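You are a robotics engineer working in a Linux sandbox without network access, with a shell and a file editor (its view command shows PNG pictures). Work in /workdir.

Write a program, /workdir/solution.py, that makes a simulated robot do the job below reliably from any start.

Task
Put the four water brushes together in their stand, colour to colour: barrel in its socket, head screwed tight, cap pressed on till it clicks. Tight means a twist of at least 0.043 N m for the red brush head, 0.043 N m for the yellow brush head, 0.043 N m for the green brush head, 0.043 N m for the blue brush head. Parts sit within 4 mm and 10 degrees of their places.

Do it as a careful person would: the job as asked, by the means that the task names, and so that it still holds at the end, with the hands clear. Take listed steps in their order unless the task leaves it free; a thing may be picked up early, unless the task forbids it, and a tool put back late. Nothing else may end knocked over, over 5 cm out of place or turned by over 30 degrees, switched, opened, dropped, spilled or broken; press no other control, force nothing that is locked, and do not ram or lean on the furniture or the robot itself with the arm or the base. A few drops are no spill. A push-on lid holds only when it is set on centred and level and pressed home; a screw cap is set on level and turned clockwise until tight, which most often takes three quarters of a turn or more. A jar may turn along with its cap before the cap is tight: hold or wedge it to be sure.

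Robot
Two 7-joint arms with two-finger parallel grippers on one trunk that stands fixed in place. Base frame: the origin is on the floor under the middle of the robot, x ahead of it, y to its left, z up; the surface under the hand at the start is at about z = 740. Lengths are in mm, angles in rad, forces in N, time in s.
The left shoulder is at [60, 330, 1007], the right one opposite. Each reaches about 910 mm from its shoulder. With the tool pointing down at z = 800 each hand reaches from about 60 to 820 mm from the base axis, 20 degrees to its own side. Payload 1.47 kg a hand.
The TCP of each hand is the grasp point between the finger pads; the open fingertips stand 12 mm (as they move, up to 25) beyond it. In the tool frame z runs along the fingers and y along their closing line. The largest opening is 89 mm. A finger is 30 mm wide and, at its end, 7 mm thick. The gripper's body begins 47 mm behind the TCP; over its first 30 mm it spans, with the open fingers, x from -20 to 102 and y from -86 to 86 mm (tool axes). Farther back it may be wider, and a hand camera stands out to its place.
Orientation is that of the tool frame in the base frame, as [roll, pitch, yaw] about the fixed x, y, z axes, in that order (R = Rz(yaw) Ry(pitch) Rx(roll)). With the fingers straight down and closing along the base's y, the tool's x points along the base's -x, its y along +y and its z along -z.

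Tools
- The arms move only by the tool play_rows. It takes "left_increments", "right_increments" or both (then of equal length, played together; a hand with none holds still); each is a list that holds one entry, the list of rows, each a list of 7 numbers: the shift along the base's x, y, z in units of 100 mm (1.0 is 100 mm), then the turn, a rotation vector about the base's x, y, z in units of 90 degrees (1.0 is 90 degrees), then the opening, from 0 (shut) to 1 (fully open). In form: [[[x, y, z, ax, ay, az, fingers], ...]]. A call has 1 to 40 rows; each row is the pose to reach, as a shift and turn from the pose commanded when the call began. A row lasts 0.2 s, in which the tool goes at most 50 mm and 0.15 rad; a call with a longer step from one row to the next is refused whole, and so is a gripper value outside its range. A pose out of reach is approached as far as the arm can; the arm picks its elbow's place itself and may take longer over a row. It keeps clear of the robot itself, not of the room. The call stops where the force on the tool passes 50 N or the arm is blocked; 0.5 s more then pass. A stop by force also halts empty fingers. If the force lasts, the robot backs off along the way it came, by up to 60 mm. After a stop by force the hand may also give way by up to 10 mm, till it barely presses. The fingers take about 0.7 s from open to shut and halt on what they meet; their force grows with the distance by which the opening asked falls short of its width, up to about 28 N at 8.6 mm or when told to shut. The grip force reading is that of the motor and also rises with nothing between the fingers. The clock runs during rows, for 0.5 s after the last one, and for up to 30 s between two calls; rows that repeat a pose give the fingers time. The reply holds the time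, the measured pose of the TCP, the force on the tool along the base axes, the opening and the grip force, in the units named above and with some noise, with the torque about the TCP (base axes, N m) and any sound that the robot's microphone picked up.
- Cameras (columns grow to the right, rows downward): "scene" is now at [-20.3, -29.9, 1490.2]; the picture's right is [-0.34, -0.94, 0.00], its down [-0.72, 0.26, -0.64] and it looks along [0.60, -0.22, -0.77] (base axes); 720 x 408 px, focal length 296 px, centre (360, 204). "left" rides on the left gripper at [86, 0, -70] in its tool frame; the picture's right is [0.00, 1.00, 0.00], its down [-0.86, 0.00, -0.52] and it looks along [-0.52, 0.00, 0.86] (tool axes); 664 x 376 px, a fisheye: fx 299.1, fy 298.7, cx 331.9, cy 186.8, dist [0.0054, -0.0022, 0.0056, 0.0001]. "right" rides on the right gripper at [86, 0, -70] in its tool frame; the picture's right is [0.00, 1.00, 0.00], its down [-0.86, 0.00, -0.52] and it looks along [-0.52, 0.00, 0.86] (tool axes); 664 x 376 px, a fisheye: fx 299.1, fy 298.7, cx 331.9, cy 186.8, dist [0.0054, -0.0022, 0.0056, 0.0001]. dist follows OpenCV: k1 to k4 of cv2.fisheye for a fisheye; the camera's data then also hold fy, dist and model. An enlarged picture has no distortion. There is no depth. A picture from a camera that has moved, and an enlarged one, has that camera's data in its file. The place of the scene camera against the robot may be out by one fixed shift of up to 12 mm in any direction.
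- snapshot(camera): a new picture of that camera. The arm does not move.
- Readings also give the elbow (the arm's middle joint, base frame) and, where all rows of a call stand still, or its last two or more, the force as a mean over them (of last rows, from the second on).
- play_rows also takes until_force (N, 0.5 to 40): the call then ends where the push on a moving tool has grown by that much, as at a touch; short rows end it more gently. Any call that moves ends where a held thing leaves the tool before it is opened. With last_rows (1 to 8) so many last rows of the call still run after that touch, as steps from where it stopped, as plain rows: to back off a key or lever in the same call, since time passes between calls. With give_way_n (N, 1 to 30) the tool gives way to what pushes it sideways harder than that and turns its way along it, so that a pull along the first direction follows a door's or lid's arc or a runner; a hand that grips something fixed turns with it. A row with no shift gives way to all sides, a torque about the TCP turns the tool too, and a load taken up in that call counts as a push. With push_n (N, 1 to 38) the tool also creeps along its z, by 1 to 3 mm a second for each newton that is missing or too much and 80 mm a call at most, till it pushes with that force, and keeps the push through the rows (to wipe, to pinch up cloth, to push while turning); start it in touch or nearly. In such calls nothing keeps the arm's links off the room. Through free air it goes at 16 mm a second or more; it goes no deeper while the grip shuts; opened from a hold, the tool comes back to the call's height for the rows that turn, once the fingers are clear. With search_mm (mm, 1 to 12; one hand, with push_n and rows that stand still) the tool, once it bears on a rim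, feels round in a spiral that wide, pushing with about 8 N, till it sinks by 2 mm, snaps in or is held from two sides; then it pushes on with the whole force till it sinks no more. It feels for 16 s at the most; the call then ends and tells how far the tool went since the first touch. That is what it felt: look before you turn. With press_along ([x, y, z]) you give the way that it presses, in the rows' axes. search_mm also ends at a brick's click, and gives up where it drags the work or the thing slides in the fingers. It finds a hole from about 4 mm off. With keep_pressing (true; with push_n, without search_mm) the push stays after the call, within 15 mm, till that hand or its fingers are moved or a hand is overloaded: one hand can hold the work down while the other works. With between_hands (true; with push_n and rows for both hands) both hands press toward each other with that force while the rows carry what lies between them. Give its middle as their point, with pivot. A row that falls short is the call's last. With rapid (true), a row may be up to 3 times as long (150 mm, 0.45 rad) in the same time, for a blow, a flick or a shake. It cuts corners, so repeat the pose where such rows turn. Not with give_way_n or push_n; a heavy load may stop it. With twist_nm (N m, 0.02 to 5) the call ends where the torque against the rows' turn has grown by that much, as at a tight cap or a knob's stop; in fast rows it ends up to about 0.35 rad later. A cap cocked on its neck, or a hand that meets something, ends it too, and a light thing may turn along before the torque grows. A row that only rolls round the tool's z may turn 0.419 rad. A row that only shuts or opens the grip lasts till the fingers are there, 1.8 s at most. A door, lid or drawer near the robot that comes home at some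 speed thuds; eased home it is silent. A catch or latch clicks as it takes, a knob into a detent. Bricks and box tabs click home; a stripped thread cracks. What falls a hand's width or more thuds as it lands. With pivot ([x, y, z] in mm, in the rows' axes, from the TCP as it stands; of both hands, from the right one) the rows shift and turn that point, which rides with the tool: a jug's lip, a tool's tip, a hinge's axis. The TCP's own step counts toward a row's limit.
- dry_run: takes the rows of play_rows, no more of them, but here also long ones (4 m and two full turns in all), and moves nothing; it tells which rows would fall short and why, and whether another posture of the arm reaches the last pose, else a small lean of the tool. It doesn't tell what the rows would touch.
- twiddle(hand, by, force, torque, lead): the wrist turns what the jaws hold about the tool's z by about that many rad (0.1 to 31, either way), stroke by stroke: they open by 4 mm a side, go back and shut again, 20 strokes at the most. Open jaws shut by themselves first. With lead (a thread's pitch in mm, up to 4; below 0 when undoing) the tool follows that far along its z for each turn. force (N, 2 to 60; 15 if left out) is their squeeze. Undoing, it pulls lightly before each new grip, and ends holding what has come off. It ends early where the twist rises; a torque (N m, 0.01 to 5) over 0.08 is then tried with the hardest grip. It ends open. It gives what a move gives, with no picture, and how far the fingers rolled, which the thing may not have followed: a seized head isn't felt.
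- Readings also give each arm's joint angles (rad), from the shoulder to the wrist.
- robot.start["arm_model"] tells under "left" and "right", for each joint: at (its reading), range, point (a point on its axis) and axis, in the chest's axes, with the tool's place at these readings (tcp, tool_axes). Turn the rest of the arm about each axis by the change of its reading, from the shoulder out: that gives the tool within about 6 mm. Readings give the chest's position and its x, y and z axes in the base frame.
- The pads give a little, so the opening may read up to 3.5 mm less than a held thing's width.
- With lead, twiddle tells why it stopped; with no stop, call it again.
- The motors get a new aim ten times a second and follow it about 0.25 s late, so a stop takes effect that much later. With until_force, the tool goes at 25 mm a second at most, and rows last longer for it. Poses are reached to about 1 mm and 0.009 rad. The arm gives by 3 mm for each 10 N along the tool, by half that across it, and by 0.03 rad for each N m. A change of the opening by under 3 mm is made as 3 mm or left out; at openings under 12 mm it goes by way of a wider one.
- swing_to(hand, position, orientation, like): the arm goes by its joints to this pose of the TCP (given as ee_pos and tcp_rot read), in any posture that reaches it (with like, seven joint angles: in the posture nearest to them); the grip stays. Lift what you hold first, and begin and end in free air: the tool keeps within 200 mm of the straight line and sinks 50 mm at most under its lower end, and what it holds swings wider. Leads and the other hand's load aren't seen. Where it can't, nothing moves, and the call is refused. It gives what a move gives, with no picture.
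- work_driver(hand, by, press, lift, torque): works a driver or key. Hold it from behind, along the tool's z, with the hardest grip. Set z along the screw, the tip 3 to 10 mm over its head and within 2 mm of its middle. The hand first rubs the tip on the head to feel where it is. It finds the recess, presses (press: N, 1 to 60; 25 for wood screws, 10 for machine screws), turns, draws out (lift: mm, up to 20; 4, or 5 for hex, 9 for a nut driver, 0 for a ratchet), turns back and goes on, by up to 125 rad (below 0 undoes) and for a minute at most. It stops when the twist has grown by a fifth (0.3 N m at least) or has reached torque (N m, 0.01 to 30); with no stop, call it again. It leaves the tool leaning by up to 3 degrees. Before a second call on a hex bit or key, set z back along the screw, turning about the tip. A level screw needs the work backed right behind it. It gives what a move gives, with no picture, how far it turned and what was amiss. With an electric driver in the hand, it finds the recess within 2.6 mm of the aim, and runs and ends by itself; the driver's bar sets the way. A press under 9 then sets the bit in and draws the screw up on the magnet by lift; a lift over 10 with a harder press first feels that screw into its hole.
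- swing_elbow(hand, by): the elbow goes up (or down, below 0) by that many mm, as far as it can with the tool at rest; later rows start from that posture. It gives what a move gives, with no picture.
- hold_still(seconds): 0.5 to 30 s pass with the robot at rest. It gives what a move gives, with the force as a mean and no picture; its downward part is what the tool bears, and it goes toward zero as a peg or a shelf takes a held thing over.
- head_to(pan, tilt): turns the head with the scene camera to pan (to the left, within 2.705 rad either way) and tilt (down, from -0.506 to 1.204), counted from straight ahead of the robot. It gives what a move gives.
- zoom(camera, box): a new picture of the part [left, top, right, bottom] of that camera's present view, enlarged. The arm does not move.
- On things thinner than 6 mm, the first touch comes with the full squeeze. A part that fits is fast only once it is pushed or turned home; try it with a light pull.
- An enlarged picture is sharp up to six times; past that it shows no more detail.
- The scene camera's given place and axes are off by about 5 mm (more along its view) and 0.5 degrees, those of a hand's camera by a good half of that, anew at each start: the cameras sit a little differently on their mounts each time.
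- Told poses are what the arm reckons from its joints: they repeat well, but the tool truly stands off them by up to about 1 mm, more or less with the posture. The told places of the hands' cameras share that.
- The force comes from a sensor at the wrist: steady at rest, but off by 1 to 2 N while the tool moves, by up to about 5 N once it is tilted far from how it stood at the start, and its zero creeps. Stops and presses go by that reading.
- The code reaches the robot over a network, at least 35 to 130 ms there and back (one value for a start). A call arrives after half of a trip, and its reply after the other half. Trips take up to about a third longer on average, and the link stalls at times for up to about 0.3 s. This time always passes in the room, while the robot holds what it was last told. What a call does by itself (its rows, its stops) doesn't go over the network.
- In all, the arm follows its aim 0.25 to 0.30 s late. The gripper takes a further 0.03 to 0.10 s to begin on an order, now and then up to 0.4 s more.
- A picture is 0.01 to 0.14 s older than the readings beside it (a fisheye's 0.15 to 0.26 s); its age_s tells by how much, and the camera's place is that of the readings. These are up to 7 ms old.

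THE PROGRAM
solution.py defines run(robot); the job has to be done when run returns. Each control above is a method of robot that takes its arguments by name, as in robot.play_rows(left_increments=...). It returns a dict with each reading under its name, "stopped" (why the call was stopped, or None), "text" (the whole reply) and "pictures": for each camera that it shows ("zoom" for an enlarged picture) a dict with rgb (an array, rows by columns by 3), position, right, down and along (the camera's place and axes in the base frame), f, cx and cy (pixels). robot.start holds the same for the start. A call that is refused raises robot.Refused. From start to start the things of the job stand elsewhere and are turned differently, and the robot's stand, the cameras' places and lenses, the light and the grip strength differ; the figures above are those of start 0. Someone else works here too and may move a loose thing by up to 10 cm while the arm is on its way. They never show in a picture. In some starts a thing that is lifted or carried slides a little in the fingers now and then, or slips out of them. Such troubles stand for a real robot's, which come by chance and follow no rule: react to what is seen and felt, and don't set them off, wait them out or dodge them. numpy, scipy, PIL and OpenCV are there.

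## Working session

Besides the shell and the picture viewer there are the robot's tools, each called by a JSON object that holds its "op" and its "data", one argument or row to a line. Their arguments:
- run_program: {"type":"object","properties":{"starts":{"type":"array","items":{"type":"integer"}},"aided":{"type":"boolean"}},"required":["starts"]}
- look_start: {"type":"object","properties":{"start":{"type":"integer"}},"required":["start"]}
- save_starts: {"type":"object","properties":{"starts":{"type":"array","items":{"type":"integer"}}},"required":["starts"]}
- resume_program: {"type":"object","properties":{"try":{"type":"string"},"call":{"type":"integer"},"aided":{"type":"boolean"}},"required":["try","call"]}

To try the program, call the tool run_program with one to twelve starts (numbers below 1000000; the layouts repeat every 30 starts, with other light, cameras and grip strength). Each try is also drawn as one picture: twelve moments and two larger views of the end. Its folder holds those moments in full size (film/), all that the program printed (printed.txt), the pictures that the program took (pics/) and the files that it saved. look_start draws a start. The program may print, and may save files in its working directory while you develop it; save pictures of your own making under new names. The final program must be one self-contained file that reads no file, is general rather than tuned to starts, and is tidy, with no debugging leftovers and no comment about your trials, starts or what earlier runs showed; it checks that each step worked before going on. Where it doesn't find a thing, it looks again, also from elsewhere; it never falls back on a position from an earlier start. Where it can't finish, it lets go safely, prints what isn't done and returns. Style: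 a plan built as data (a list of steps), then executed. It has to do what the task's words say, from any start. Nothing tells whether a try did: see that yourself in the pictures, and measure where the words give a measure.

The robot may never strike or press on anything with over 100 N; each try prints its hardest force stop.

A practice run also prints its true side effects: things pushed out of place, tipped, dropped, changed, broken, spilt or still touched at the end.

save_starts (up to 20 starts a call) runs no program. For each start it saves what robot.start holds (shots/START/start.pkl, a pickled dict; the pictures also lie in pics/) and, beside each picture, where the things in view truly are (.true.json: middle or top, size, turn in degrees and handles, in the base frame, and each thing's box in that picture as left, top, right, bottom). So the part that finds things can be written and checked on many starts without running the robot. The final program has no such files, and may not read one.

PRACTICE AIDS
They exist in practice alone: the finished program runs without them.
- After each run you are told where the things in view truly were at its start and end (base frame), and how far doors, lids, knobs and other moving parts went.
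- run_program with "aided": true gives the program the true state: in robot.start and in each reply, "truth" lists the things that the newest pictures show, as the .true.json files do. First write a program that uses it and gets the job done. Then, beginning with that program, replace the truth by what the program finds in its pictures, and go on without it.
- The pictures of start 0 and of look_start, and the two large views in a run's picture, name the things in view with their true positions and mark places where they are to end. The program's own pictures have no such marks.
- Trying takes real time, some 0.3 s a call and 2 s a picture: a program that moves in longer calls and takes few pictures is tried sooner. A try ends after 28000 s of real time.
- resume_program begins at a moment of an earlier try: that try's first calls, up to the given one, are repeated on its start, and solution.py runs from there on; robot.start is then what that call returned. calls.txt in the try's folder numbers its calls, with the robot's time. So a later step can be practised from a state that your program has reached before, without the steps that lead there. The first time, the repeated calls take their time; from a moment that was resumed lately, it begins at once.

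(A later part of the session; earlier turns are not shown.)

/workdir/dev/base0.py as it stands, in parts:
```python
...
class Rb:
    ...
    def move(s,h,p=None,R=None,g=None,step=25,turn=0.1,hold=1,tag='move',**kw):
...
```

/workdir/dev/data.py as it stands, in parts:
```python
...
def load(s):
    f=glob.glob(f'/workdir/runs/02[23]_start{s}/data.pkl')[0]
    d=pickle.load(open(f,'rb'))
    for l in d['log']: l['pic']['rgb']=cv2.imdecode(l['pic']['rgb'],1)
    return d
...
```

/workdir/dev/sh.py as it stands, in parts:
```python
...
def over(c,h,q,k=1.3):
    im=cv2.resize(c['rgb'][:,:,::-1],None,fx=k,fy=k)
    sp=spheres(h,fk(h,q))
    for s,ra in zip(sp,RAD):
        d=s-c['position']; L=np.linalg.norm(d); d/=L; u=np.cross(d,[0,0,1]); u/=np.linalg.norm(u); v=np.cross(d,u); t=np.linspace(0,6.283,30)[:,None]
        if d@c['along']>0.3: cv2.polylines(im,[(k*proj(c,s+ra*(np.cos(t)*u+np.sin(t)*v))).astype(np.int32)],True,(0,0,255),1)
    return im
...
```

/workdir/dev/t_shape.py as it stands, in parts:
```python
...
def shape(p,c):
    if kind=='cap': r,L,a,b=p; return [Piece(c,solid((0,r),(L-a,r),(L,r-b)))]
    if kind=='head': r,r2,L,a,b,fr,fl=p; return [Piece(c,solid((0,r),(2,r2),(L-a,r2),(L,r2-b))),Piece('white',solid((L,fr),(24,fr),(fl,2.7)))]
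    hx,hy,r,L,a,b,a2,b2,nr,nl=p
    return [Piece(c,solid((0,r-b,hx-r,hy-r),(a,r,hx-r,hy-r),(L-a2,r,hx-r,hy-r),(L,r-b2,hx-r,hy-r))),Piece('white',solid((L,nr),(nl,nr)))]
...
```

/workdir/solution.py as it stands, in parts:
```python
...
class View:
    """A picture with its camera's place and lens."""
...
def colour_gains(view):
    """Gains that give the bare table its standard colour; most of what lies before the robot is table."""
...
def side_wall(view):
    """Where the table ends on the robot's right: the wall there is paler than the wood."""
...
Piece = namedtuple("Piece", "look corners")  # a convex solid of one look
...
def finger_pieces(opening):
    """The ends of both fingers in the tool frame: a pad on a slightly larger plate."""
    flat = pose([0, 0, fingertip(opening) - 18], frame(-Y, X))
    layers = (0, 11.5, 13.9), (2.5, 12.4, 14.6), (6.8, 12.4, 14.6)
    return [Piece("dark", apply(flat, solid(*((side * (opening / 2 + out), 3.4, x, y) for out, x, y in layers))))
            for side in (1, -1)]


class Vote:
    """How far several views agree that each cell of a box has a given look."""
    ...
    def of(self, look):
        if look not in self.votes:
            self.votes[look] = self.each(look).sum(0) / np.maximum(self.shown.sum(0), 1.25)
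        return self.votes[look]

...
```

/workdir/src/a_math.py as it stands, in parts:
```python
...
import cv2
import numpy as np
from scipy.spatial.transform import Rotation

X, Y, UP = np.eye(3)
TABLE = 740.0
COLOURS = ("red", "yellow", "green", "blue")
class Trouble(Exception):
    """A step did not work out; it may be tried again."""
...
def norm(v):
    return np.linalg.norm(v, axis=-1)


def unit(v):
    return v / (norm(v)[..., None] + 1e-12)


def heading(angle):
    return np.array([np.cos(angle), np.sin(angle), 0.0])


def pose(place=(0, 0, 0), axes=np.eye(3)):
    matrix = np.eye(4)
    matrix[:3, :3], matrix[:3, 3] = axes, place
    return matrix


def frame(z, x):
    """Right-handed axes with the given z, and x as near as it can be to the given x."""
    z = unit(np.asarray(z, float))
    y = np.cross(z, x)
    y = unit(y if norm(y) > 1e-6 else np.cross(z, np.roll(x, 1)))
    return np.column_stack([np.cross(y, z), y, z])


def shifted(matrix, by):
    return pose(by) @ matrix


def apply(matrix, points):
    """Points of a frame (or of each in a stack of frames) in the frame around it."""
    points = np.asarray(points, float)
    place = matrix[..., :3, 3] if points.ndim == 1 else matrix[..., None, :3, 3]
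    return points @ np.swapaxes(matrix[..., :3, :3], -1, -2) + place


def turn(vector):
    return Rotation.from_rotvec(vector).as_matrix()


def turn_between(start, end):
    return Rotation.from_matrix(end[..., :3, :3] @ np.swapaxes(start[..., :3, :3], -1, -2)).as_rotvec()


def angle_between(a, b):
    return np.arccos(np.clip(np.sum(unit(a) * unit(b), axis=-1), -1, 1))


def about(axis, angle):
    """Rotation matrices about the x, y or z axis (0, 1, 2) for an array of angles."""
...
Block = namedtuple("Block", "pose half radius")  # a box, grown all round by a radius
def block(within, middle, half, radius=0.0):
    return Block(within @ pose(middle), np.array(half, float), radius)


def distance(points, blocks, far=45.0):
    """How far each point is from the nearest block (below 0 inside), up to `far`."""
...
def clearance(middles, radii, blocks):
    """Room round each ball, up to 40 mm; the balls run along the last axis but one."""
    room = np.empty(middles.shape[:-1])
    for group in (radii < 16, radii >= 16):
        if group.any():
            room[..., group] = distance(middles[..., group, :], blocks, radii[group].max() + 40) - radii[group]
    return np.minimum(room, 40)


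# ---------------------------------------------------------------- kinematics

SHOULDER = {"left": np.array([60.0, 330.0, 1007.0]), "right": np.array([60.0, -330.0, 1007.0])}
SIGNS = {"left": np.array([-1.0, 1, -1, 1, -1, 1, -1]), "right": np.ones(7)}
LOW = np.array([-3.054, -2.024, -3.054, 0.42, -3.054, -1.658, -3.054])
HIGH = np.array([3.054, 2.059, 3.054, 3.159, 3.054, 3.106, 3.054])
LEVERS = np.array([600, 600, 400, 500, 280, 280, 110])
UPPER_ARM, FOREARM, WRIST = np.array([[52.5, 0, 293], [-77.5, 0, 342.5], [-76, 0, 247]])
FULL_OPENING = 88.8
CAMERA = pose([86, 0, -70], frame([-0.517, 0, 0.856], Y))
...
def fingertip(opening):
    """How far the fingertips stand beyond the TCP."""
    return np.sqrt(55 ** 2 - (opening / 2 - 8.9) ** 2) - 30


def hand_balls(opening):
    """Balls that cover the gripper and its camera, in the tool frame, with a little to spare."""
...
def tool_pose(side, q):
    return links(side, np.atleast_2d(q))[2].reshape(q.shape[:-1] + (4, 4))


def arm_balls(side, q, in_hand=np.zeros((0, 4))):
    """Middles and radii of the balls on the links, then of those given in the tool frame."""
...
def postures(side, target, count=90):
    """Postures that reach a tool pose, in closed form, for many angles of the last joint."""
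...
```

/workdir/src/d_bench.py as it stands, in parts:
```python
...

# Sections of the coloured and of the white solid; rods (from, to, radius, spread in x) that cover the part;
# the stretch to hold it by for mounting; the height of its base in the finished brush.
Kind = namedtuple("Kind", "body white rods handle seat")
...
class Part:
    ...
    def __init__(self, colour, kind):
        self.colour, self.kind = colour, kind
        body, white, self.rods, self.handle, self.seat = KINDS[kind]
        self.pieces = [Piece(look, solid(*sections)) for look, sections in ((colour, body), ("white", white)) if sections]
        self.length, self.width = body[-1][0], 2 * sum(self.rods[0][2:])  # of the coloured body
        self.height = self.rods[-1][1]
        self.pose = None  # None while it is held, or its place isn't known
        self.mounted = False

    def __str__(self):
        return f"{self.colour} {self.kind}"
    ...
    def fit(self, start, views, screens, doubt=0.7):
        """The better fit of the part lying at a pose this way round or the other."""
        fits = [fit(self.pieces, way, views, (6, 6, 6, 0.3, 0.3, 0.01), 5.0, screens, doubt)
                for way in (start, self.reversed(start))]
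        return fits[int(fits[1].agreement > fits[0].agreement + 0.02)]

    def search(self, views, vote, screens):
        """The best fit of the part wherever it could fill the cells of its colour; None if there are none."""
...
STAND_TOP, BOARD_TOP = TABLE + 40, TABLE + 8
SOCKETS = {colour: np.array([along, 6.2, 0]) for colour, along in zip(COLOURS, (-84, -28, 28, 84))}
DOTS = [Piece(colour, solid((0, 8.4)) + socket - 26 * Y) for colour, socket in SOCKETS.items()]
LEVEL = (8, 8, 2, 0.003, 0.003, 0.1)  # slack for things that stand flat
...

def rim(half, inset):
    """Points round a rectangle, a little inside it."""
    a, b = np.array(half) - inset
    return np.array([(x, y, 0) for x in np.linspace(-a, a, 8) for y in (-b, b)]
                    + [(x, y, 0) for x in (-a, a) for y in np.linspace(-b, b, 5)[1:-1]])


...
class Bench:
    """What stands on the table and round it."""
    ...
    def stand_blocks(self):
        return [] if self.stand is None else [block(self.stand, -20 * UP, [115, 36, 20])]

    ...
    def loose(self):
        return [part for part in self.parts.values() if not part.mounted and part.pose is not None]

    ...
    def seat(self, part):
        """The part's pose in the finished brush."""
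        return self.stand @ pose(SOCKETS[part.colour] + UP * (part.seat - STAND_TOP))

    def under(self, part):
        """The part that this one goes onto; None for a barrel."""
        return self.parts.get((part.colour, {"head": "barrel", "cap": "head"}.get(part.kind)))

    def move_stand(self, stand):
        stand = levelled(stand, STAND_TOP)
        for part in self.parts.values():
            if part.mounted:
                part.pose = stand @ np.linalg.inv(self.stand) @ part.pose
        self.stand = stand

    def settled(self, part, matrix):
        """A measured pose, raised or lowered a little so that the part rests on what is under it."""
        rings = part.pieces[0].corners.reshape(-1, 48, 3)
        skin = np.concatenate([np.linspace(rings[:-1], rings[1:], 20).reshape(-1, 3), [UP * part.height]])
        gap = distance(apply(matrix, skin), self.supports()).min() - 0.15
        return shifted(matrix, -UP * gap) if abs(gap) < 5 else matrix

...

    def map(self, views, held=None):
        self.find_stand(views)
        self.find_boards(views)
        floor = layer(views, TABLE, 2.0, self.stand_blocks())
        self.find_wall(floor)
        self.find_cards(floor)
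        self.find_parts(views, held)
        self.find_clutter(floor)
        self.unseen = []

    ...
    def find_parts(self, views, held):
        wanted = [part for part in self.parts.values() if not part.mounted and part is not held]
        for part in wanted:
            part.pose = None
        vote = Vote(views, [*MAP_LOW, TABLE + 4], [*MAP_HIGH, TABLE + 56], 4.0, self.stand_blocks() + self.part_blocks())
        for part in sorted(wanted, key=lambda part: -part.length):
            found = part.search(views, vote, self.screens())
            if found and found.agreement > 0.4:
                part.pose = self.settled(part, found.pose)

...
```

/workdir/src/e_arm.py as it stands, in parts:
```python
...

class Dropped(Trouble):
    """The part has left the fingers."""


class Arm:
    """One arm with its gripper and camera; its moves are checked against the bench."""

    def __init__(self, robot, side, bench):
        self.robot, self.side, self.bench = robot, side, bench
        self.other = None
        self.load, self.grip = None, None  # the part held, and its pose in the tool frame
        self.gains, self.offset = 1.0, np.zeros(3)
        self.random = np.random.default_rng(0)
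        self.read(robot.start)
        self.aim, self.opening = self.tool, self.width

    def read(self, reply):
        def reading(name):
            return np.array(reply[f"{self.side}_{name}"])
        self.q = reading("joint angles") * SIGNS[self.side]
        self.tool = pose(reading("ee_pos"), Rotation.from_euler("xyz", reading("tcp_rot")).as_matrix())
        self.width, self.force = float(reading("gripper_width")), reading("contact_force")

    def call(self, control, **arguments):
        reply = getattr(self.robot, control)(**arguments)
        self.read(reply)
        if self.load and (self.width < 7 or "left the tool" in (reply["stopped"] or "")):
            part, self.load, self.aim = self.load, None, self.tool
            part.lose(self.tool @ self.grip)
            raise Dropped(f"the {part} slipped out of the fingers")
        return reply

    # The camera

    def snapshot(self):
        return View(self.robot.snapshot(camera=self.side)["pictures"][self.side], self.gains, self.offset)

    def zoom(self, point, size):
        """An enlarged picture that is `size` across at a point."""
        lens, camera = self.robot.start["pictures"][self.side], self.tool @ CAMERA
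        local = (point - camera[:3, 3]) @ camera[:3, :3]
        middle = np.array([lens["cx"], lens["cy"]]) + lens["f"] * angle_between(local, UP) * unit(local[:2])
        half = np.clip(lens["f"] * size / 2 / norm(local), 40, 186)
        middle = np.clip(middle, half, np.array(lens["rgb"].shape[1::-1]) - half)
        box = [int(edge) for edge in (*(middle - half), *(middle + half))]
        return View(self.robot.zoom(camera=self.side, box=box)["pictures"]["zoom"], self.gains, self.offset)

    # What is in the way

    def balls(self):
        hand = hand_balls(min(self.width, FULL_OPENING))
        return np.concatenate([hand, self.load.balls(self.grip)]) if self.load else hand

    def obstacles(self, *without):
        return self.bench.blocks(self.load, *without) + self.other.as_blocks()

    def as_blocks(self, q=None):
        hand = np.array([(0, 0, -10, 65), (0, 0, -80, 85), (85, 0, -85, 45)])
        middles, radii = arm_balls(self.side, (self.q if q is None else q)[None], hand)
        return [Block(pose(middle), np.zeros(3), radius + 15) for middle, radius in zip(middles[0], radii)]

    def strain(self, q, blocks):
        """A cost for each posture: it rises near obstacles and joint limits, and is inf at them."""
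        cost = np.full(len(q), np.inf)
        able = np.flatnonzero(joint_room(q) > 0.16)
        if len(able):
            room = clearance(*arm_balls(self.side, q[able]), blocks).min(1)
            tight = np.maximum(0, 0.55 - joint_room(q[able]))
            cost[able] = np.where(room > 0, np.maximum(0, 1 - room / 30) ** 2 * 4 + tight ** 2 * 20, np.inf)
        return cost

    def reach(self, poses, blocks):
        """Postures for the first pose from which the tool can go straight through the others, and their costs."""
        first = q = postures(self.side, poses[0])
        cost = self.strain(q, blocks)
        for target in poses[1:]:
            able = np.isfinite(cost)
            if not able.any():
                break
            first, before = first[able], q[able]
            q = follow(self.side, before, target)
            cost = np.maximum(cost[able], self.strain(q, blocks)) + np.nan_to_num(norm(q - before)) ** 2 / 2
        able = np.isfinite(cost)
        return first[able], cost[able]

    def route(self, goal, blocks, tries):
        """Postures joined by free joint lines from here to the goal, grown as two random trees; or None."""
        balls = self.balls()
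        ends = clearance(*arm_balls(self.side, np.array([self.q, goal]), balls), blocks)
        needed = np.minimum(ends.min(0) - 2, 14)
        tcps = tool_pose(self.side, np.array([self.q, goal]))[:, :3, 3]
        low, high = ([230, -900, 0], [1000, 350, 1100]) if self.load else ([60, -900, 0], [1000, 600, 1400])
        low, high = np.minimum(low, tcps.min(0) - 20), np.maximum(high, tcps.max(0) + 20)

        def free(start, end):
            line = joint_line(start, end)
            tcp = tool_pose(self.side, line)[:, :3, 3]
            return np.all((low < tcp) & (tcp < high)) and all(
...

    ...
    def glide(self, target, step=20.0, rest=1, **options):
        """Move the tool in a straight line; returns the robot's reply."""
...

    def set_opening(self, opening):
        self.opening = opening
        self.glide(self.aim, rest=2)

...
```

```bash
cd /workdir; cp -r src src_ctx3; python3 - <<'E'
import re
p='src/a_math.py'; s=open(p).read()
s=s.replace('''def angle_between(a, b):''','''def sweep(poses):
    """Poses close together along the straight ways between the given ones."""
    steps = [poses[0]]
    for start, end in zip(poses, poses[1:]):
        shift, spin = end[:3, 3] - start[:3, 3], turn_between(start, end)
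        shares = np.linspace(0, 1, 2 + int(max(norm(shift) / 6, norm(spin) / 0.06)))[1:]
        steps += [pose(start[:3, 3] + shift * share, turn(spin * share) @ start[:3, :3]) for share in shares]
    return np.array(steps)


def spun(matrix, angle):
    return matrix @ pose(axes=about(2, angle))


def angle_between(a, b):''')
s=s.replace('''    return np.minimum(room, 40)

''','''    return np.minimum(room, 40)


def room_along(poses, balls, blocks):
    """The least room round balls (x, y, z, radius) that ride on a frame through some poses."""
    return clearance(apply(sweep(poses), balls[:, :3]), balls[:, 3], blocks).min()

''')
s=s.replace('''import numpy as np
''','''import numpy as np
from numpy.linalg import inv
''')
s=s.replace('''LEVERS =''','''REST = np.array([-0.25, -0.85, 0.25, 2.3, 0.0, 1.5, 0.0])
LEVERS =''')
open(p,'w').write(s)

p='src/d_bench.py'; s=open(p).read()
s=s.replace('np.linalg.inv(','inv(')
a=s.index('# Sections of the coloured'); b=s.index('LYING =')
s=s[:a]+'''Kind = namedtuple("Kind", [
    "body", "white",  # sections of the coloured and of the white solid
    "rods",  # (from, to, radius, spread in x) that cover the part
    "handle", "leans",  # where along it, and at which slants in degrees, it is held for mounting
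    "mouth", "rest", "seat"])  # its base's height above the table as it enters, when let go, and when fast
KINDS = {
    "barrel": Kind([(0, 3.5, 3.9, 0.8), (4, 6, 3.9, 0.8), (92, 6, 3.9, 0.8), (96, 4.4, 3.9, 0.8)], [(96, 3.9), (102.7, 3.9)],
                   [(2, 94, 7, 3), (94, 103, 4.3, 0)], (82, 86, 72), (35, 45, 25, 55), 40, 8, 8),
    "head": Kind([(0, 8.3), (2, 8.75), (14.2, 8.75), (15.8, 8.2)], [(15.8, 4.95), (24, 4.95), (33.8, 2.7)],
                 [(0, 16, 8.6, 0), (16, 30, 5, 0), (30, 49, 2.7, 0)], (10, 12, 14), (45, 38, 53, 65), 111, 107.7, 104),
    "cap": Kind([(0, 7.3), (41.9, 7.3), (43.8, 4.8)], [],
                [(0, 44, 7.5, 0)], (28, 20, 36), (35, 45, 25, 15, 55), 153, 120.5, 119)}
'''+s[b:]
s=s.replace('''        body, white, self.rods, self.handle, self.seat = KINDS[kind]
''','''        body, white, self.rods, self.handle, self.leans, self.mouth, self.rest, self.seat = KINDS[kind]
''')
s=s.replace('''        self.mounted = False

''','''        self.mounted = self.fast = False

''')
s=s.replace('''        """The part's pose in the finished brush."""
        return self.stand @ pose(SOCKETS[part.colour] + UP * (part.seat - STAND_TOP))
''','''        """The part's pose in the finished brush."""
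        return self.stand @ pose(SOCKETS[part.colour] + UP * (TABLE + part.seat - STAND_TOP))

    def landmarks(self):
        """The stand's dots and the parts in it, as pieces in its frame."""
        return DOTS + [Piece(part.colour, apply(inv(self.stand) @ part.pose, part.pieces[0].corners))
                       for part in self.parts.values() if part.mounted]
''')
s=s.replace('''def rim(half''','''def lying(matrix):
    """The same place of a part, with its y turned as far down as it goes."""
    return pose(matrix[:3, 3], frame(matrix[:3, 2], np.cross(matrix[:3, 2], UP) + 1e-9))


def rim(half''')
open(p,'w').write(s)

p='src/e_arm.py'; s=open(p).read()
a=s.index('class Dropped'); b=s.index('    def strain')
s=s[:a]+'''class Arm:
    """One arm with its gripper and camera; its moves are checked against the bench."""

    def __init__(self, robot, side, bench, gains):
        self.robot, self.side, self.bench, self.gains = robot, side, bench, gains
        self.other = None
        self.load, self.grip = None, None  # the part held, and its pose in the tool frame
        self.offset, self.calibrated = np.zeros(3), False  # how far the camera sits from its told place
        self.random = np.random.default_rng(0)
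        self.read(robot.start)
        self.aim, self.opening = self.tool, self.width

    def read(self, reply):
        def reading(name):
            return np.array(reply[f"{self.side}_{name}"])
        self.q = reading("joint angles") * SIGNS[self.side]
        self.tool = pose(reading("ee_pos"), Rotation.from_euler("xyz", reading("tcp_rot")).as_matrix())
        self.width, self.force = min(float(reading("gripper_width")), FULL_OPENING), reading("contact_force")

    def call(self, control, **arguments):
        reply = getattr(self.robot, control)(**arguments)
        self.read(reply)
        if self.load and (self.width < 7 or "left the tool" in (reply["stopped"] or "")):
            part, self.load, self.aim = self.load, None, self.tool
            raise Trouble(f"the {part} slipped out of the fingers")
        return reply

    # The camera

    def view(self, picture, past_hand):
        face, tip = self.width / 2, fingertip(self.width)
        screens = [block(self.tool, [0, side * (face + out), tip - back], half, 1.2) for side in (1, -1)
                   for out, back, half in ((5, 20, [15.5, 4.5, 20]), (26, 57, [18, 28, 25]))]
        screens += self.load.blocks(self.tool @ self.grip) if self.load and past_hand else []
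        return View(picture, self.gains, self.offset, screens)

    def snapshot(self):
        return self.view(self.robot.snapshot(camera=self.side)["pictures"][self.side], True)

    def zoom(self, point, size, past_hand=True):
        """An enlarged picture that is `size` across at a point."""
        lens, camera = self.robot.start["pictures"][self.side], self.tool @ CAMERA
        local = (point - camera[:3, 3]) @ camera[:3, :3]
        middle = np.array([lens["cx"], lens["cy"]]) + lens["f"] * angle_between(local, UP) * unit(local[:2])
        half = np.clip(lens["f"] * size / 2 / norm(local), 40, 186)
        middle = np.clip(middle, half, np.array(lens["rgb"].shape[1::-1]) - half)
        box = [int(edge) for edge in (*(middle - half), *(middle + half))]
        return self.view(self.robot.zoom(camera=self.side, box=box)["pictures"]["zoom"], past_hand)

    def look(self, poses, point, size):
        """Enlarged pictures of a point from each of some tool poses."""
        views = []
        for target in poses:
            self.move(target)
            views.append(self.zoom(point, size))
        return views

    def calibrate(self):
        """Learn the camera's true place from how it sees the open fingers."""
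        if self.calibrated or self.width < 80:
            return
        view = self.zoom(apply(self.tool, 5 * UP), 135)
        view.screens = []
        found = fit(finger_pieces(self.width), self.tool, [view], (4, 4, 4, 0.002, 0.002, 0.002), doubt=0.01)
        if found.agreement > 0.3:
            self.offset = self.offset + (self.tool[:3, 3] - found.pose[:3, 3]) @ view.axes
            self.calibrated = found.agreement > 0.45

    # What is in the way

    def balls(self):
        hand = hand_balls(self.width)
        return np.concatenate([hand, self.load.balls(self.grip)]) if self.load else hand

    def obstacles(self):
        return self.bench.blocks() + self.other.as_blocks(self.other.q)

    def as_blocks(self, q):
        middles, radii = arm_balls(self.side, q[None], np.array([(0, 0, -10, 65), (0, 0, -85, 125)]))
        return [Block(pose(middle), np.zeros(3), radius + 15) for middle, radius in zip(middles[0], radii)]

'''+s[b:]
s=s.replace('''    def reach(self, poses, blocks):''','''    def reach(self, poses, blocks, q=None):''')
s=s.replace('''        first = q = postures(self.side, poses[0])
''','''        first = q = postures(self.side, poses[0]) if q is None else q
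''')
a=s.index('    def set_opening')
s=s[:a]+'''    def move(self, target):
        """Glide through free air."""
        self.glide(target)
        if norm(self.tool[:3, 3] - target[:3, 3]) > 6:
            raise Trouble(f"the {self.side} hand did not get where it was sent")

    def line_up(self, target):
        """Move, then take out what the readings show to be left over."""
        self.move(target)
        for _ in range(2):
            if norm(self.tool[:3, 3] - target[:3, 3]) > 0.5:
                self.aim = self.tool
                self.move(target)

    def feel_to(self, target, force=4.0, step=4.0):
        """Move gently and stop at a touch; tells whether the way was free."""
        return not self.glide(target, step, until_force=force)["stopped"]

    def approach(self, poses):
        """Get to the first pose, in a posture from which the tool can glide on through the others."""
        blocks = self.obstacles()
        near = norm(poses[0][:3, 3] - self.tool[:3, 3]) < 160 and norm(turn_between(self.tool, poses[0])) < 0.8
        goals, costs = self.reach(poses, blocks)
        if (near and room_along([self.tool, poses[0]], self.balls(), blocks) > 5
                and np.any(self.reach([self.tool, *poses], blocks, self.q[None])[1] < costs.min(initial=9) + 1.5)):
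            self.move(poses[0])
        else:
            self.travel(goals, costs)

    def set_opening(self, opening):
        self.opening = opening
        self.glide(self.aim, rest=2)

    def park(self):
        if norm(self.tool[:3, 3] - tool_pose(self.side, REST)[:3, 3]) > 30:
            self.travel(np.array([[*REST[:6], roll] for roll in (-1.5, 0, 1.5)]))
'''
open(p,'w').write(s)
E
cat > src/f_plan.py <<'E'


# ------------------------------------------------------------------ planning

Hold = namedtuple("Hold", "cost way tool grip opening margin")  # `way` is the same for holds with like tool axes
Pick = namedtuple("Pick", "cost arm hold looks above")
Mounting = namedtuple("Mounting", "cost angle entry looks above tool away")
PAD_CORNER = 3.4  # radius


def pad_hold(part, lean, along, depth):
    """The tool's pose in the part's frame with a corner of the pads just past its axis; the stretch that they cover."""
    sine, cosine, past = np.sin(lean), np.cos(lean), depth - PAD_CORNER
    axes = frame(Y * cosine - UP * sine, -Y * sine - UP * cosine)
    tool = pose(along * UP + past * Y - axes @ [PAD_CORNER - 15, 0, fingertip(part.width) - PAD_CORNER], axes)
    low = along - min((PAD_CORNER + past * cosine) / (sine + 1e-6), PAD_CORNER + (30 - 2 * PAD_CORNER) * cosine)
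    high = along + (PAD_CORNER + past * sine) / cosine
    return tool, max(low, 2), min(high, part.length - 2)


def holds(part, place, for_mounting):
    """Ways to take a part that lies at a place.  Those for mounting leave its base free and in the camera's view."""
    place = lying(place)
    rolls = range(-180, 180, 30) if abs(place[2, 2]) > 0.8 else [0] if part.kind == "barrel" else [0, 14, -14]
    if for_mounting:
        ends, skews, leans, alongs = [np.eye(4)], [0], part.leans, part.handle
    else:
        ends, skews, leans = [np.eye(4), pose(UP * part.length, about(1, np.pi))], [0, 25, -25, 45, -45], (25, 0, 45)
        alongs = part.length * np.array([0.6, 0.8, 0.35, 1.0, 0.15]) + 2
    for (i, lean), (j, along), depth in itertools.product(enumerate(leans), enumerate(alongs), (6, 4.5, 3)):
        hold, low, high = pad_hold(part, np.radians(lean), along, depth)
        if high - low < 6:
            continue
        for (k, end), roll, skew in itertools.product(enumerate(ends), rolls, skews):
            slant, middle = np.radians(skew), UP * (low + high) / 2
            tool = spun(place, np.radians(roll)) @ end @ pose(middle, about(1, slant)) @ pose(-middle) @ hold
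            if tool[2, 2] > -0.4:
                continue
            across = part.width / np.cos(slant) + 26 * abs(np.tan(slant))
            cost = 0.3 * (i + j) + 0.4 * (6 - depth) + 4 * abs(tool[2, 1]) + abs(skew) / 12 + 0.3 * k
            for margin, risk in (4.5, 0), (2, 1.5), (0.7, 4):
                yield Hold(cost + risk, (lean, k, roll, skew, j * for_mounting), tool, inv(end @ hold),
                           across + 3 + 2 * margin, margin)


def aimed(tool, point):
    """The tool pitched about its TCP so that the camera looks at a point."""
    for _ in range(3):
        way = apply(inv(tool), point) - CAMERA[:3, 3]
        tool = tool @ pose(axes=about(1, np.arctan2(way[0], way[2]) - np.arctan2(*CAMERA[[0, 2], 2])))
    return tool


class Planner:
    """Chooses arms, holds and approaches that fit the bench."""

    def __init__(self, bench, arms):
        self.bench, self.arms = bench, arms
        self.random = np.random.default_rng(1)
        self.whim = 0.0  # spread of the chance costs that make a later attempt differ from a failed one

    def reach_cost(self, arm, poses, blocks):
        return arm.reach(poses, blocks + arm.other.as_blocks(REST))[1].min(initial=np.inf)

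    def pick(self, part, for_mounting, place=None, extra=(), looking=None):
        """The best way to take a part, or None.  An arm that is `looking` at it rather keeps its hand as it is."""
        place = part.pose if place is None else place
        around = [*self.bench.blocks(part), *extra]
        middle = apply(place, UP * part.length / 2)
        near = [one for one in around if distance(middle, [one], 260) < 260]

        def prior(hold):
            turning = 3 * norm(turn_between(looking.tool, hold.tool)) if looking else 0
            return hold._replace(cost=hold.cost + turning + self.whim * self.random.random())

        best, tried = None, set()
        for hold in sorted(map(prior, holds(part, place, for_mounting)), key=lambda hold: hold.cost):
            if len(tried) > 40 or best and best.cost < hold.cost + 0.1 * len(tried):
                break
            if hold.way in tried or not self.hand_fits(hold, near + part.blocks(place), near):
                continue
            tried.add(hold.way)
            above = shifted(hold.tool, 70 * UP)
            looks = self.looks(hold, middle, above, near + part.blocks(place))
            for arm in self.arms if looks else ():
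                cost = hold.cost + self.reach_cost(arm, [*looks, above, hold.tool], around)
                cost += 2 * (looking is arm.other)
                if for_mounting and cost < (best.cost if best else np.inf):
                    mounting = self.mounting(arm, part, hold.grip, enough=0.5)
                    cost += mounting.cost if mounting else np.inf
                if cost < (best.cost if best else np.inf):
                    best = Pick(cost, arm, hold, looks, above)
        return best

    @staticmethod
    def hand_fits(hold, with_part, without_part):
        """Whether the open hand can come down to a hold and shut there, also if things are a little off."""
        hand = hand_balls(hold.opening)
        if room_along([hold.tool], hand, with_part) < 0.2:
            return False
        ring = [shifted(hold.tool, hold.margin * heading(angle)) for angle in np.arange(6) * np.pi / 3]
        shut = hand_balls(hold.opening - 3 - 2 * hold.margin)
        return (room_along([*ring, hold.tool, shifted(hold.tool, 70 * UP)], hand, with_part) > 0.2
                and room_along([hold.tool], shut, without_part) > 0.2)

    @staticmethod
    def looks(hold, middle, above, blocks):
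        """Two poses side by side from which the camera sees a part, with the hand turned as it is to take it."""
        slant = np.clip(np.arctan2(*hold.tool[2, [0, 2]] * -1), 0.25, 0.5)
        for away, sides in itertools.product((200, 255), ((40, -40), (70, 5), (-70, -5))):
            eyes = [np.array([away * np.sin(slant), side, -away * np.cos(slant)]) - CAMERA[:3, 3] for side in sides]
            looks = [pose(middle, hold.tool[:3, :3]) @ pose(eye) for eye in eyes]
            hand = hand_balls(hold.opening)
            if room_along(looks, hand, blocks) > 10 and room_along([looks[1], above], hand, blocks) > 1:
                return looks
        return None

    def mounting(self, arm, part, grip, enough=0.0, angles=None):
        """The best way to bring a held part onto its seat, or None."""
        bench, under = self.bench, self.bench.under(part)
        seat, blocks = bench.seat(part), bench.blocks(part)
        if under:
            seat[:2, 3] = apply(under.pose, UP * under.height)[:2]
        if angles is None:
            angles = np.radians(np.arange(0, 360, 15 if under else 180))
            outward = unit(seat[:3, 3] - SHOULDER[arm.side])
            angles = sorted(angles, key=lambda angle: -spun(seat, angle)[:3, 1] @ outward)
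        hand, mouth = hand_balls(part.width + 9), apply(seat, UP * (part.mouth - part.seat))
        loaded = np.concatenate([hand, part.balls(grip)])
        best = None
        for angle in angles:
            tool = shifted(spun(seat, angle), UP * (part.rest - part.seat)) @ inv(grip)
            back, side = -spun(seat, angle)[:3, 1], spun(seat, angle)[:3, 0]
            above = shifted(tool, UP * (part.mouth - part.rest + 8))
            sighting = shifted(above, 30 * back + 4 * UP if under else 60 * back + 35 * UP)
            looks = [shifted(sighting, 26 * side), shifted(sighting, -26 * side)]
            entry = aimed(shifted(above, 60 * back + 85 * UP), mouth - 25 * UP * bool(under))
            away = shifted(tool, 38 * back + 8 * UP)
            room = min(room_along([above, tool, away, entry], hand, blocks) + 2,
                       room_along([entry, *looks, above], loaded, blocks))
            if room < 2.5:
                continue
            cost = self.reach_cost(arm, [entry, *looks, above, tool, away], blocks) + self.whim * self.random.random()
            cost += max(0, 1 - (room_along([entry, *looks, above, tool], hand[hand[:, 3] > 10], blocks)) / 20) * 3
            if cost < (best.cost if best else np.inf):
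                best = Mounting(cost, angle, entry, looks, above, tool, away)
            if best and best.cost <= enough:
                break
        return best

    def resting_place(self, arm, part, grip, opening):
        """A pose on bare table where the arm can lay the part down, if possible one from which it can be mounted."""
        bench = self.bench
        blocks = bench.blocks(part)
        spots = bench.bare[distance(bench.bare + 8 * UP, [one for one in blocks if one is not bench.table], 99) > 55]
        costs = norm(spots - [430, -60, TABLE]) + self.random.uniform(0, 100 * self.whim + 1e-3, len(spots))
        costs += 4 * (130 - distance(spots, bench.stand_blocks(), 130))
        hand, possible = hand_balls(opening), []
        while len(possible) < 5 and np.any(np.isfinite(costs)):
            spot = spots[np.argmin(costs)]
            costs[norm(spots - spot) < 70] = np.inf
            for angle in np.radians([180, 135, 225, 90, 270, 45, 315, 0]):
                place = lying(pose(spot + UP * part.width / 2, frame(heading(angle), UP))) @ pose(-UP * part.length / 2)
                place = bench.settled(part, place)
                path = [shifted(place @ inv(grip), UP * height) for height in (80, 3)]
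                if room_along(path, hand, blocks) > 0 and self.reach_cost(arm, path, blocks) < 2:
                    possible.append(place)
                    if self.pick(part, True, place):
                        return place
                    if len(possible) % 2 == 0:
                        break
        return possible[0] if possible else None

    def overhead(self, point, opening, roll, without):
        """An arm and its poses, high and low, to work straight down on a point and roll there; or None."""
        blocks, hand = self.bench.blocks(*without), hand_balls(opening)
        options = []
        for angle in np.radians(np.arange(0, 360, 20)):
            low = pose(point, frame(-UP, heading(angle)))
            path = [pose([*point[:2], TABLE + 235], low[:3, :3]), low]
            path += [spun(low, share * roll) for share in ((0.25, 0.5, 0.75, 1) if roll else ())]
            if room_along(path, hand, blocks) > 1:
                options += [(self.reach_cost(arm, path, blocks) + (norm(arm.tool[:2, 3] - point[:2]) > 200)
                             + 0.2 * norm(turn_between(arm.tool, low)) + self.whim * self.random.random(), arm, path)
                            for arm in self.arms]
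        cost, arm, path = min(options, key=lambda option: option[0], default=(np.inf, None, None))
        return (arm, path) if np.isfinite(cost) else None
E
cat > src/g_job.py <<'E'


# ------------------------------------------------------------------- the job

ATTEMPTS = 6
TIGHT = 0.09  # N m: twice what is asked, to be sure of it
STROKE = 2.8


def needed(thing, lack):
    if thing is None:
        raise Trouble(lack)
    return thing


class Job:
    """The actions that the plan is made of.  Each raises Trouble unless it is seen or felt to have worked."""

    def __init__(self, robot):
        pictures = robot.start["pictures"]
        gains = {side: colour_gains(View(pictures[side])) for side in SHOULDER}
        self.bench = Bench(side_wall(View(pictures["right"], gains["right"])))
        self.arms = left, right = [Arm(robot, side, self.bench, gains[side]) for side in ("left", "right")]
        left.other, right.other = right, left
        self.planner = Planner(self.bench, self.arms)
        self.random = np.random.default_rng(2)
        self.surveys, self.mapped = 0, False
        self.turned = {}  # how far each head has been screwed down

    def holder(self):
        return next((arm for arm in self.arms if arm.load), None)

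    # Looking

    def survey(self):
        """Map the table from above; from other spots each time."""
        left, right = self.arms
        edge = max(-430, self.bench.wall + 130)
        tours = [(left, [(450, 40), (690, 40)]), (right, [(450, -190), (690, -190), (690, edge), (450, edge)])]
        views = []
        for arm, spots in tours[::-1] if right.load else tours:
            arm.other.park()
            if not arm.load:
                arm.set_opening(FULL_OPENING)
            for spot in spots:
                eye = [*(spot + self.random.uniform(-40, 30, 2) * bool(self.surveys)), TABLE + 350]
                blocks = arm.obstacles()
                tools = [pose(eye, frame(-UP, heading(roll))) @ inv(CAMERA) for roll in np.radians([-90, -60, -120])]
                reached = [arm.reach([tool], blocks) for tool in tools if room_along([tool], arm.balls(), blocks) > 12]
                if any(len(goals) for goals, _ in reached):
                    arm.travel(*map(np.concatenate, zip(*reached)))
                    arm.calibrate()
                    views.append(arm.snapshot())
        self.surveys += 1
        if len(views) < 2:
            raise Trouble("the cameras cannot be brought over the table")
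        self.bench.map(views, [arm.load for arm in self.arms])
        self.mapped = True

    def check_stand(self, views):
        bench = self.bench
        found = fit(bench.landmarks(), bench.stand, views, LEVEL, 6.0)
        if found.agreement < 0.4 or norm(found.pose[:3, 3] - bench.stand[:3, 3]) > 9:
            raise Trouble("the stand is not where it was")
        bench.move_stand(found.pose)

    def check_mounted(self, part, views, slack=(3, 3, 1.5, 0.03, 0.03, 0.02)):
        """Measure a part in the stand; one that isn't there any more counts as loose again."""
        others = [other for other in self.bench.parts.values() if other.colour == part.colour]
        found = fit(part.pieces, part.pose, views, slack, 4.0, self.bench.screens(*others))
        if found.agreement < 0.4:
            raise Trouble(f"the {part} is not to be seen in its place")
        part.pose = found.pose

    def check_loose(self, part, views):
        """Measure a loose part and its neighbours from close by."""
        bench, before = self.bench, part.middle()
        screens = bench.screens(part)
        found = part.fit(lying(part.pose), views, screens)
        if found.agreement < 0.8:
            vote = Vote(views, [*(before[:2] - part.length / 2 - 22), TABLE + 2],
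                        [*(before[:2] + part.length / 2 + 22), before[2] + 30], 2.5)
            found = max(found, part.search(views, vote, screens) or found, key=lambda one: one.agreement * one.seen ** 0.5)
        if found.agreement < 0.5 or norm(apply(found.pose, UP * part.length / 2) - before) > 12:
            raise Trouble(f"the {part} is not where it was")
        part.pose = bench.settled(part, found.pose)
        for other in bench.loose():
            if other is not part and norm(other.middle() - before) < 70:
                found = other.fit(lying(other.pose), views, bench.screens(other))
                if found.agreement > 0.6 and found.seen > 0.5:
                    other.pose = bench.settled(other, found.pose)

    @staticmethod
    def check_grip(arm):
        """Measure how the held part sits in the fingers."""
        part, guess = arm.load, arm.tool @ arm.grip
        view = arm.zoom(apply(guess, UP * part.length / 2), part.length + 45, past_hand=False)
        found = fit(part.pieces, guess, [view], (0.3, 1, 5, 0.3, 0.02, 0.01), 5.0, doubt=0.3)
        if found.agreement < 0.35:
            raise Trouble(f"the {part} has shifted in the fingers")
        arm.grip = inv(arm.tool) @ found.pose

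    # Handling

    def choose_pick(self, part, to_mount, looking=None):
        return (to_mount and self.planner.pick(part, True, looking=looking)) or self.planner.pick(part, False, looking=looking)

    def take(self, part, to_mount=True):
        """Look closely at a loose part and pick it up, if possible so that it can be mounted."""
        needed(part.pose, f"the {part} was not found")
        pick = needed(self.choose_pick(part, to_mount), f"there is no room to take the {part}")
        for _ in range(3):
            arm = pick.arm
            arm.other.park()
            arm.set_opening(pick.hold.opening)
            arm.approach([*pick.looks, pick.above, pick.hold.tool])
            self.check_loose(part, arm.look(pick.looks, part.middle(), part.length + 80))
            pick = needed(self.choose_pick(part, to_mount, arm), f"there is no room to take the {part}")
            if pick.arm is arm and norm(turn_between(arm.tool, pick.hold.tool)) < 0.5:
                break
        arm, hold = pick.arm, pick.hold
        arm.other.park()
        arm.set_opening(hold.opening)
        arm.approach([pick.above, hold.tool])
        arm.line_up(shifted(hold.tool, 28 * UP))
        if not arm.feel_to(hold.tool) and arm.tool[2, 3] > hold.tool[2, 3] + 1.5:
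            raise Trouble(f"the fingers met something above the {part}")
        height = arm.tool[2, 3] - hold.tool[2, 3]
        arm.set_opening(0)
        if not part.width - 4.5 < arm.width < part.width + 2.5:
            arm.set_opening(hold.opening)
            raise Trouble(f"the fingers missed the {part}")
        arm.load, arm.grip, part.pose = part, pose(-height * hold.tool[2, :3]) @ hold.grip, None
        arm.glide(shifted(arm.aim, 70 * UP), 8)
        return arm

    def lay_down(self, arm):
        part = arm.load
        place = needed(self.planner.resting_place(arm, part, arm.grip, part.width + 12), "there is no bare table in reach")
        tool = place @ inv(arm.grip)
        arm.other.park()
        arm.approach([shifted(tool, 80 * UP), tool])
        arm.feel_to(shifted(tool, 6 * UP))
        if arm.tool[2, 3] > tool[2, 3] + 10:
            raise Trouble("the table is not bare there")
        arm.feel_to(shifted(tool, -0.5 * UP), 2.5, 1.0)
        arm.load, part.pose = None, place
        arm.set_opening(part.width + 12)
        arm.move(shifted(tool, 80 * UP))

    def make_room(self):
        """Move the heads and caps that the brushes would shut in away from the stand."""
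        bench = self.bench
        brushes = [one for part in bench.parts.values() for one in part.blocks(bench.seat(part))]
        if self.holder():
            self.lay_down(self.holder())
        for part in bench.loose():
            if distance(part.middle(), bench.stand_blocks(), 150) < 150 and not self.planner.pick(part, False, extra=brushes):
                self.lay_down(self.take(part, False))

    def mount(self, part):
        """Bring a part onto its seat, by way of the bare table if it can't be held right where it lies."""
        for _ in range(4):
            arm = self.holder() or self.take(part)
            way = arm.load is part and self.planner.mounting(arm, part, arm.grip)
            if way:
                return self.set_on(arm, part, way)
            self.lay_down(arm)
        raise Trouble(f"the {part} cannot be brought to the stand")

    def set_on(self, arm, part, way):
        bench, under = self.bench, self.bench.under(part)
        arm.other.park()
        arm.approach([way.entry, *way.looks, way.above, way.tool, way.away])
        overview = arm.snapshot()
        self.check_stand([overview])
        if under:
            views = arm.look(way.looks, apply(under.pose, UP * (under.height - 22)), 85)
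            self.check_mounted(under, views)
        else:
            self.check_stand([overview, *arm.look(way.looks, apply(bench.stand, SOCKETS[part.colour]), 170)])
        self.check_grip(arm)
        way = needed(self.planner.mounting(arm, part, arm.grip, angles=[way.angle]), f"the {part} sits badly in the fingers")
        self.insert(arm, part, way)
        arm.load, part.pose, part.mounted = None, way.tool @ arm.grip, True
        arm.set_opening(part.width + 9)
        arm.move(way.away)
        view = arm.zoom(apply(part.pose, UP * (part.height - 30)), 90)
        arm.move(way.entry)
        try:
            self.check_mounted(part, [view], (2, 2, 3, 0.05, 0.05, 0.02))
        except Trouble:
            part.mounted = False
            raise

    @staticmethod
    def insert(arm, part, way):
        """Lower a held part into or over its mate, feeling for the opening if it meets the rim."""
        travel = part.mouth - part.rest
        arm.line_up(way.above)
        arm.line_up(shifted(way.tool, UP * (travel + 2.5)))
        arm.feel_to(shifted(way.tool, 0.5 * UP), 3.0, np.clip(travel / 12, 0.6, 2.0))
        if arm.tool[2, 3] - way.tool[2, 3] > min(travel / 2, 3):
            arm.glide(arm.aim, rest=2, push_n=8, search_mm=4, press_along=[0, 0, -1])
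            arm.aim = arm.tool
        if arm.tool[2, 3] - way.tool[2, 3] > min(travel / 2, 3):
            arm.move(way.above)
            raise Trouble(f"the {part} would not go on")

    def hover(self, part, height, opening, roll=0.0):
        """Bring a hand over a mounted part and measure it from there; returns the arm and the tool's pose to work at."""
        if not part.mounted:
            self.mount(part)
        brush = [other for other in self.bench.parts.values() if other.colour == part.colour]
        found = self.planner.overhead(np.array([*part.middle()[:2], TABLE + height]), opening + 4, roll, brush)
        arm, path = needed(found, f"no hand reaches the {part} from above")
        arm.other.park()
        arm.set_opening(opening)
        arm.approach(path)
        self.check_stand([arm.snapshot()])
        self.check_mounted(part, [arm.zoom(part.middle(), 85)], (3, 3, 0.5, 0.02, 0.02, 0.01))
        return arm, pose([*part.middle()[:2], TABLE + height], path[1][:3, :3])

    def screw(self, head):
        """Turn a head from above, stroke by stroke, until the twist shows that it is tight."""
        arm, tool = self.hover(head, head.seat + 30, 30, STROKE)
        arm.line_up(shifted(tool, 50 * UP))
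        if not arm.feel_to(tool):
            raise Trouble(f"the fingers met something above the {head}")
        turned = 0.0
        while turned < 36 and not head.fast:
            arm.line_up(tool)
            reply = arm.call("twiddle", hand=arm.side, by=STROKE, torque=TIGHT, lead=1.4)
            arm.aim, arm.opening = arm.tool, max(arm.width, head.width + 8)
            turned += reply["fingers rolled"]
            head.fast = "twist" in (reply["stopped"] or "")
            if reply["stopped"] and not head.fast:
                break
        arm.move(shifted(arm.aim, 80 * UP))
        if not head.fast:
            raise Trouble(f"the {head} did not come tight")
        head.pose = shifted(head.pose, UP * (TABLE + head.seat - head.pose[2, 3]))

    def press(self, cap):
        """Push a cap home with the shut fingers until it clicks."""
        home = cap.seat + cap.height + fingertip(0)
        arm, tool = self.hover(cap, home, 0)
        arm.line_up(shifted(tool, 14 * UP))
        for force in 13, 20, 28:
            cap.fast = cap.fast or "snap" in arm.glide(shifted(tool, -force * 0.45 * UP), 1.5, until_force=force)["text"]
            arm.move(shifted(tool, 8 * UP))
            if cap.fast:
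                break
        arm.move(shifted(tool, 50 * UP))
        if not cap.fast:
            raise Trouble(f"the {cap} did not click")
        cap.pose = shifted(cap.pose, UP * (TABLE + cap.seat - cap.pose[2, 3]))

    def finish(self):
        if self.holder():
            self.lay_down(self.holder())
        for arm in self.arms:
            arm.park()

    # Carrying on after trouble

    def back_off(self):
        """Lift any hand that is down among the things."""
        for arm in self.arms:
            if arm.tool[2, 3] < TABLE + 200:
                arm.glide(shifted(arm.aim, UP * min(90, TABLE + 220 - arm.tool[2, 3])), 10)

    def attempt(self, step):
        """Do a step, with a fresh look at the table after each setback; tells whether it worked."""
        for attempt in range(ATTEMPTS):
            self.planner.whim = 0.7 * attempt
            try:
                if not self.mapped:
                    self.back_off()
                    self.survey()
                step.action(self, *step.things)
                return True
            except Trouble as trouble:
                print(f"{step.name}: {trouble}")
                self.mapped = False
        return False


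Step = namedtuple("Step", "name action things after")  # `after` names the step that has to be done first


def make_plan(parts):
    plan = [Step("make room round the stand", Job.make_room, (), None)]
    for colour in COLOURS:
        plan.append(Step(f"stand the {colour} barrel", Job.mount, [parts[colour, "barrel"]], None))
    for colour in COLOURS:
        head = parts[colour, "head"]
        plan.append(Step(f"set on the {head}", Job.mount, [head], f"stand the {colour} barrel"))
        plan.append(Step(f"screw the {head} tight", Job.screw, [head], f"set on the {head}"))
    for colour in COLOURS:
        cap = parts[colour, "cap"]
        plan.append(Step(f"set on the {cap}", Job.mount, [cap], f"screw the {colour} head tight"))
        plan.append(Step(f"press the {cap} home", Job.press, [cap], f"set on the {cap}"))
    return plan + [Step("draw the hands back", Job.finish, (), None)]


def run(robot):
    job = Job(robot)
    plan, done = make_plan(job.bench.parts), set()
    for step in plan:
        if (step.after is None or step.after in done) and job.attempt(step):
            done.add(step.name)
    left = [step.name for step in plan if step.name not in done]
    print("Not done: " + "; ".join(left) if left else "All four brushes are assembled.")
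E
sed -i 's/def map(self, views, held=None)/def map(self, views, held=())/; s/if not part.mounted and part is not held\]/if not part.mounted and part not in held]/' src/d_bench.py
cat > dev/dump_survey.py <<'E'

def run(robot):
    import pickle
    job=Job(robot); T={t['name']:t for t in robot.start['truth']}
    class Spy:
        Refused=robot.Refused; start=robot.start
        def __getattr__(s,n):
            def f(**k):
                r=getattr(robot,n)(**k)
                for t in r.get('truth',[]): T[t['name']]=t
                return r
            return f
    for a in job.arms: a.robot=Spy()
    keep=[]; m=job.bench.map
    def mm(views,held):
        for v in views:
            d=dict(v.__dict__); d['rgb']=cv2.imencode('.jpg',v.rgb,[1,97,cv2.IMWRITE_JPEG_SAMPLING_FACTOR,cv2.IMWRITE_JPEG_SAMPLING_FACTOR_444])[1]; d['screens']=[tuple(b) for b in v.screens]; keep.append(d)
    job.bench.map=mm
    job.survey()
    pickle.dump(dict(views=keep,truth=T,wall=job.bench.wall,start={k:v for k,v in robot.start.items() if k not in('pictures','truth')},cal=[(a.offset,a.calibrated) for a in job.arms]),open('survey.pkl','wb'))
    print(len(keep),[(a.offset.round(1).tolist(),a.calibrated) for a in job.arms])
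E
cat src/*.py dev/dump_survey.py > solution.py; python3 -c "import solution"; python3 -m pyflakes solution.py 2>/dev/null | head
```

```text
(no output)
```

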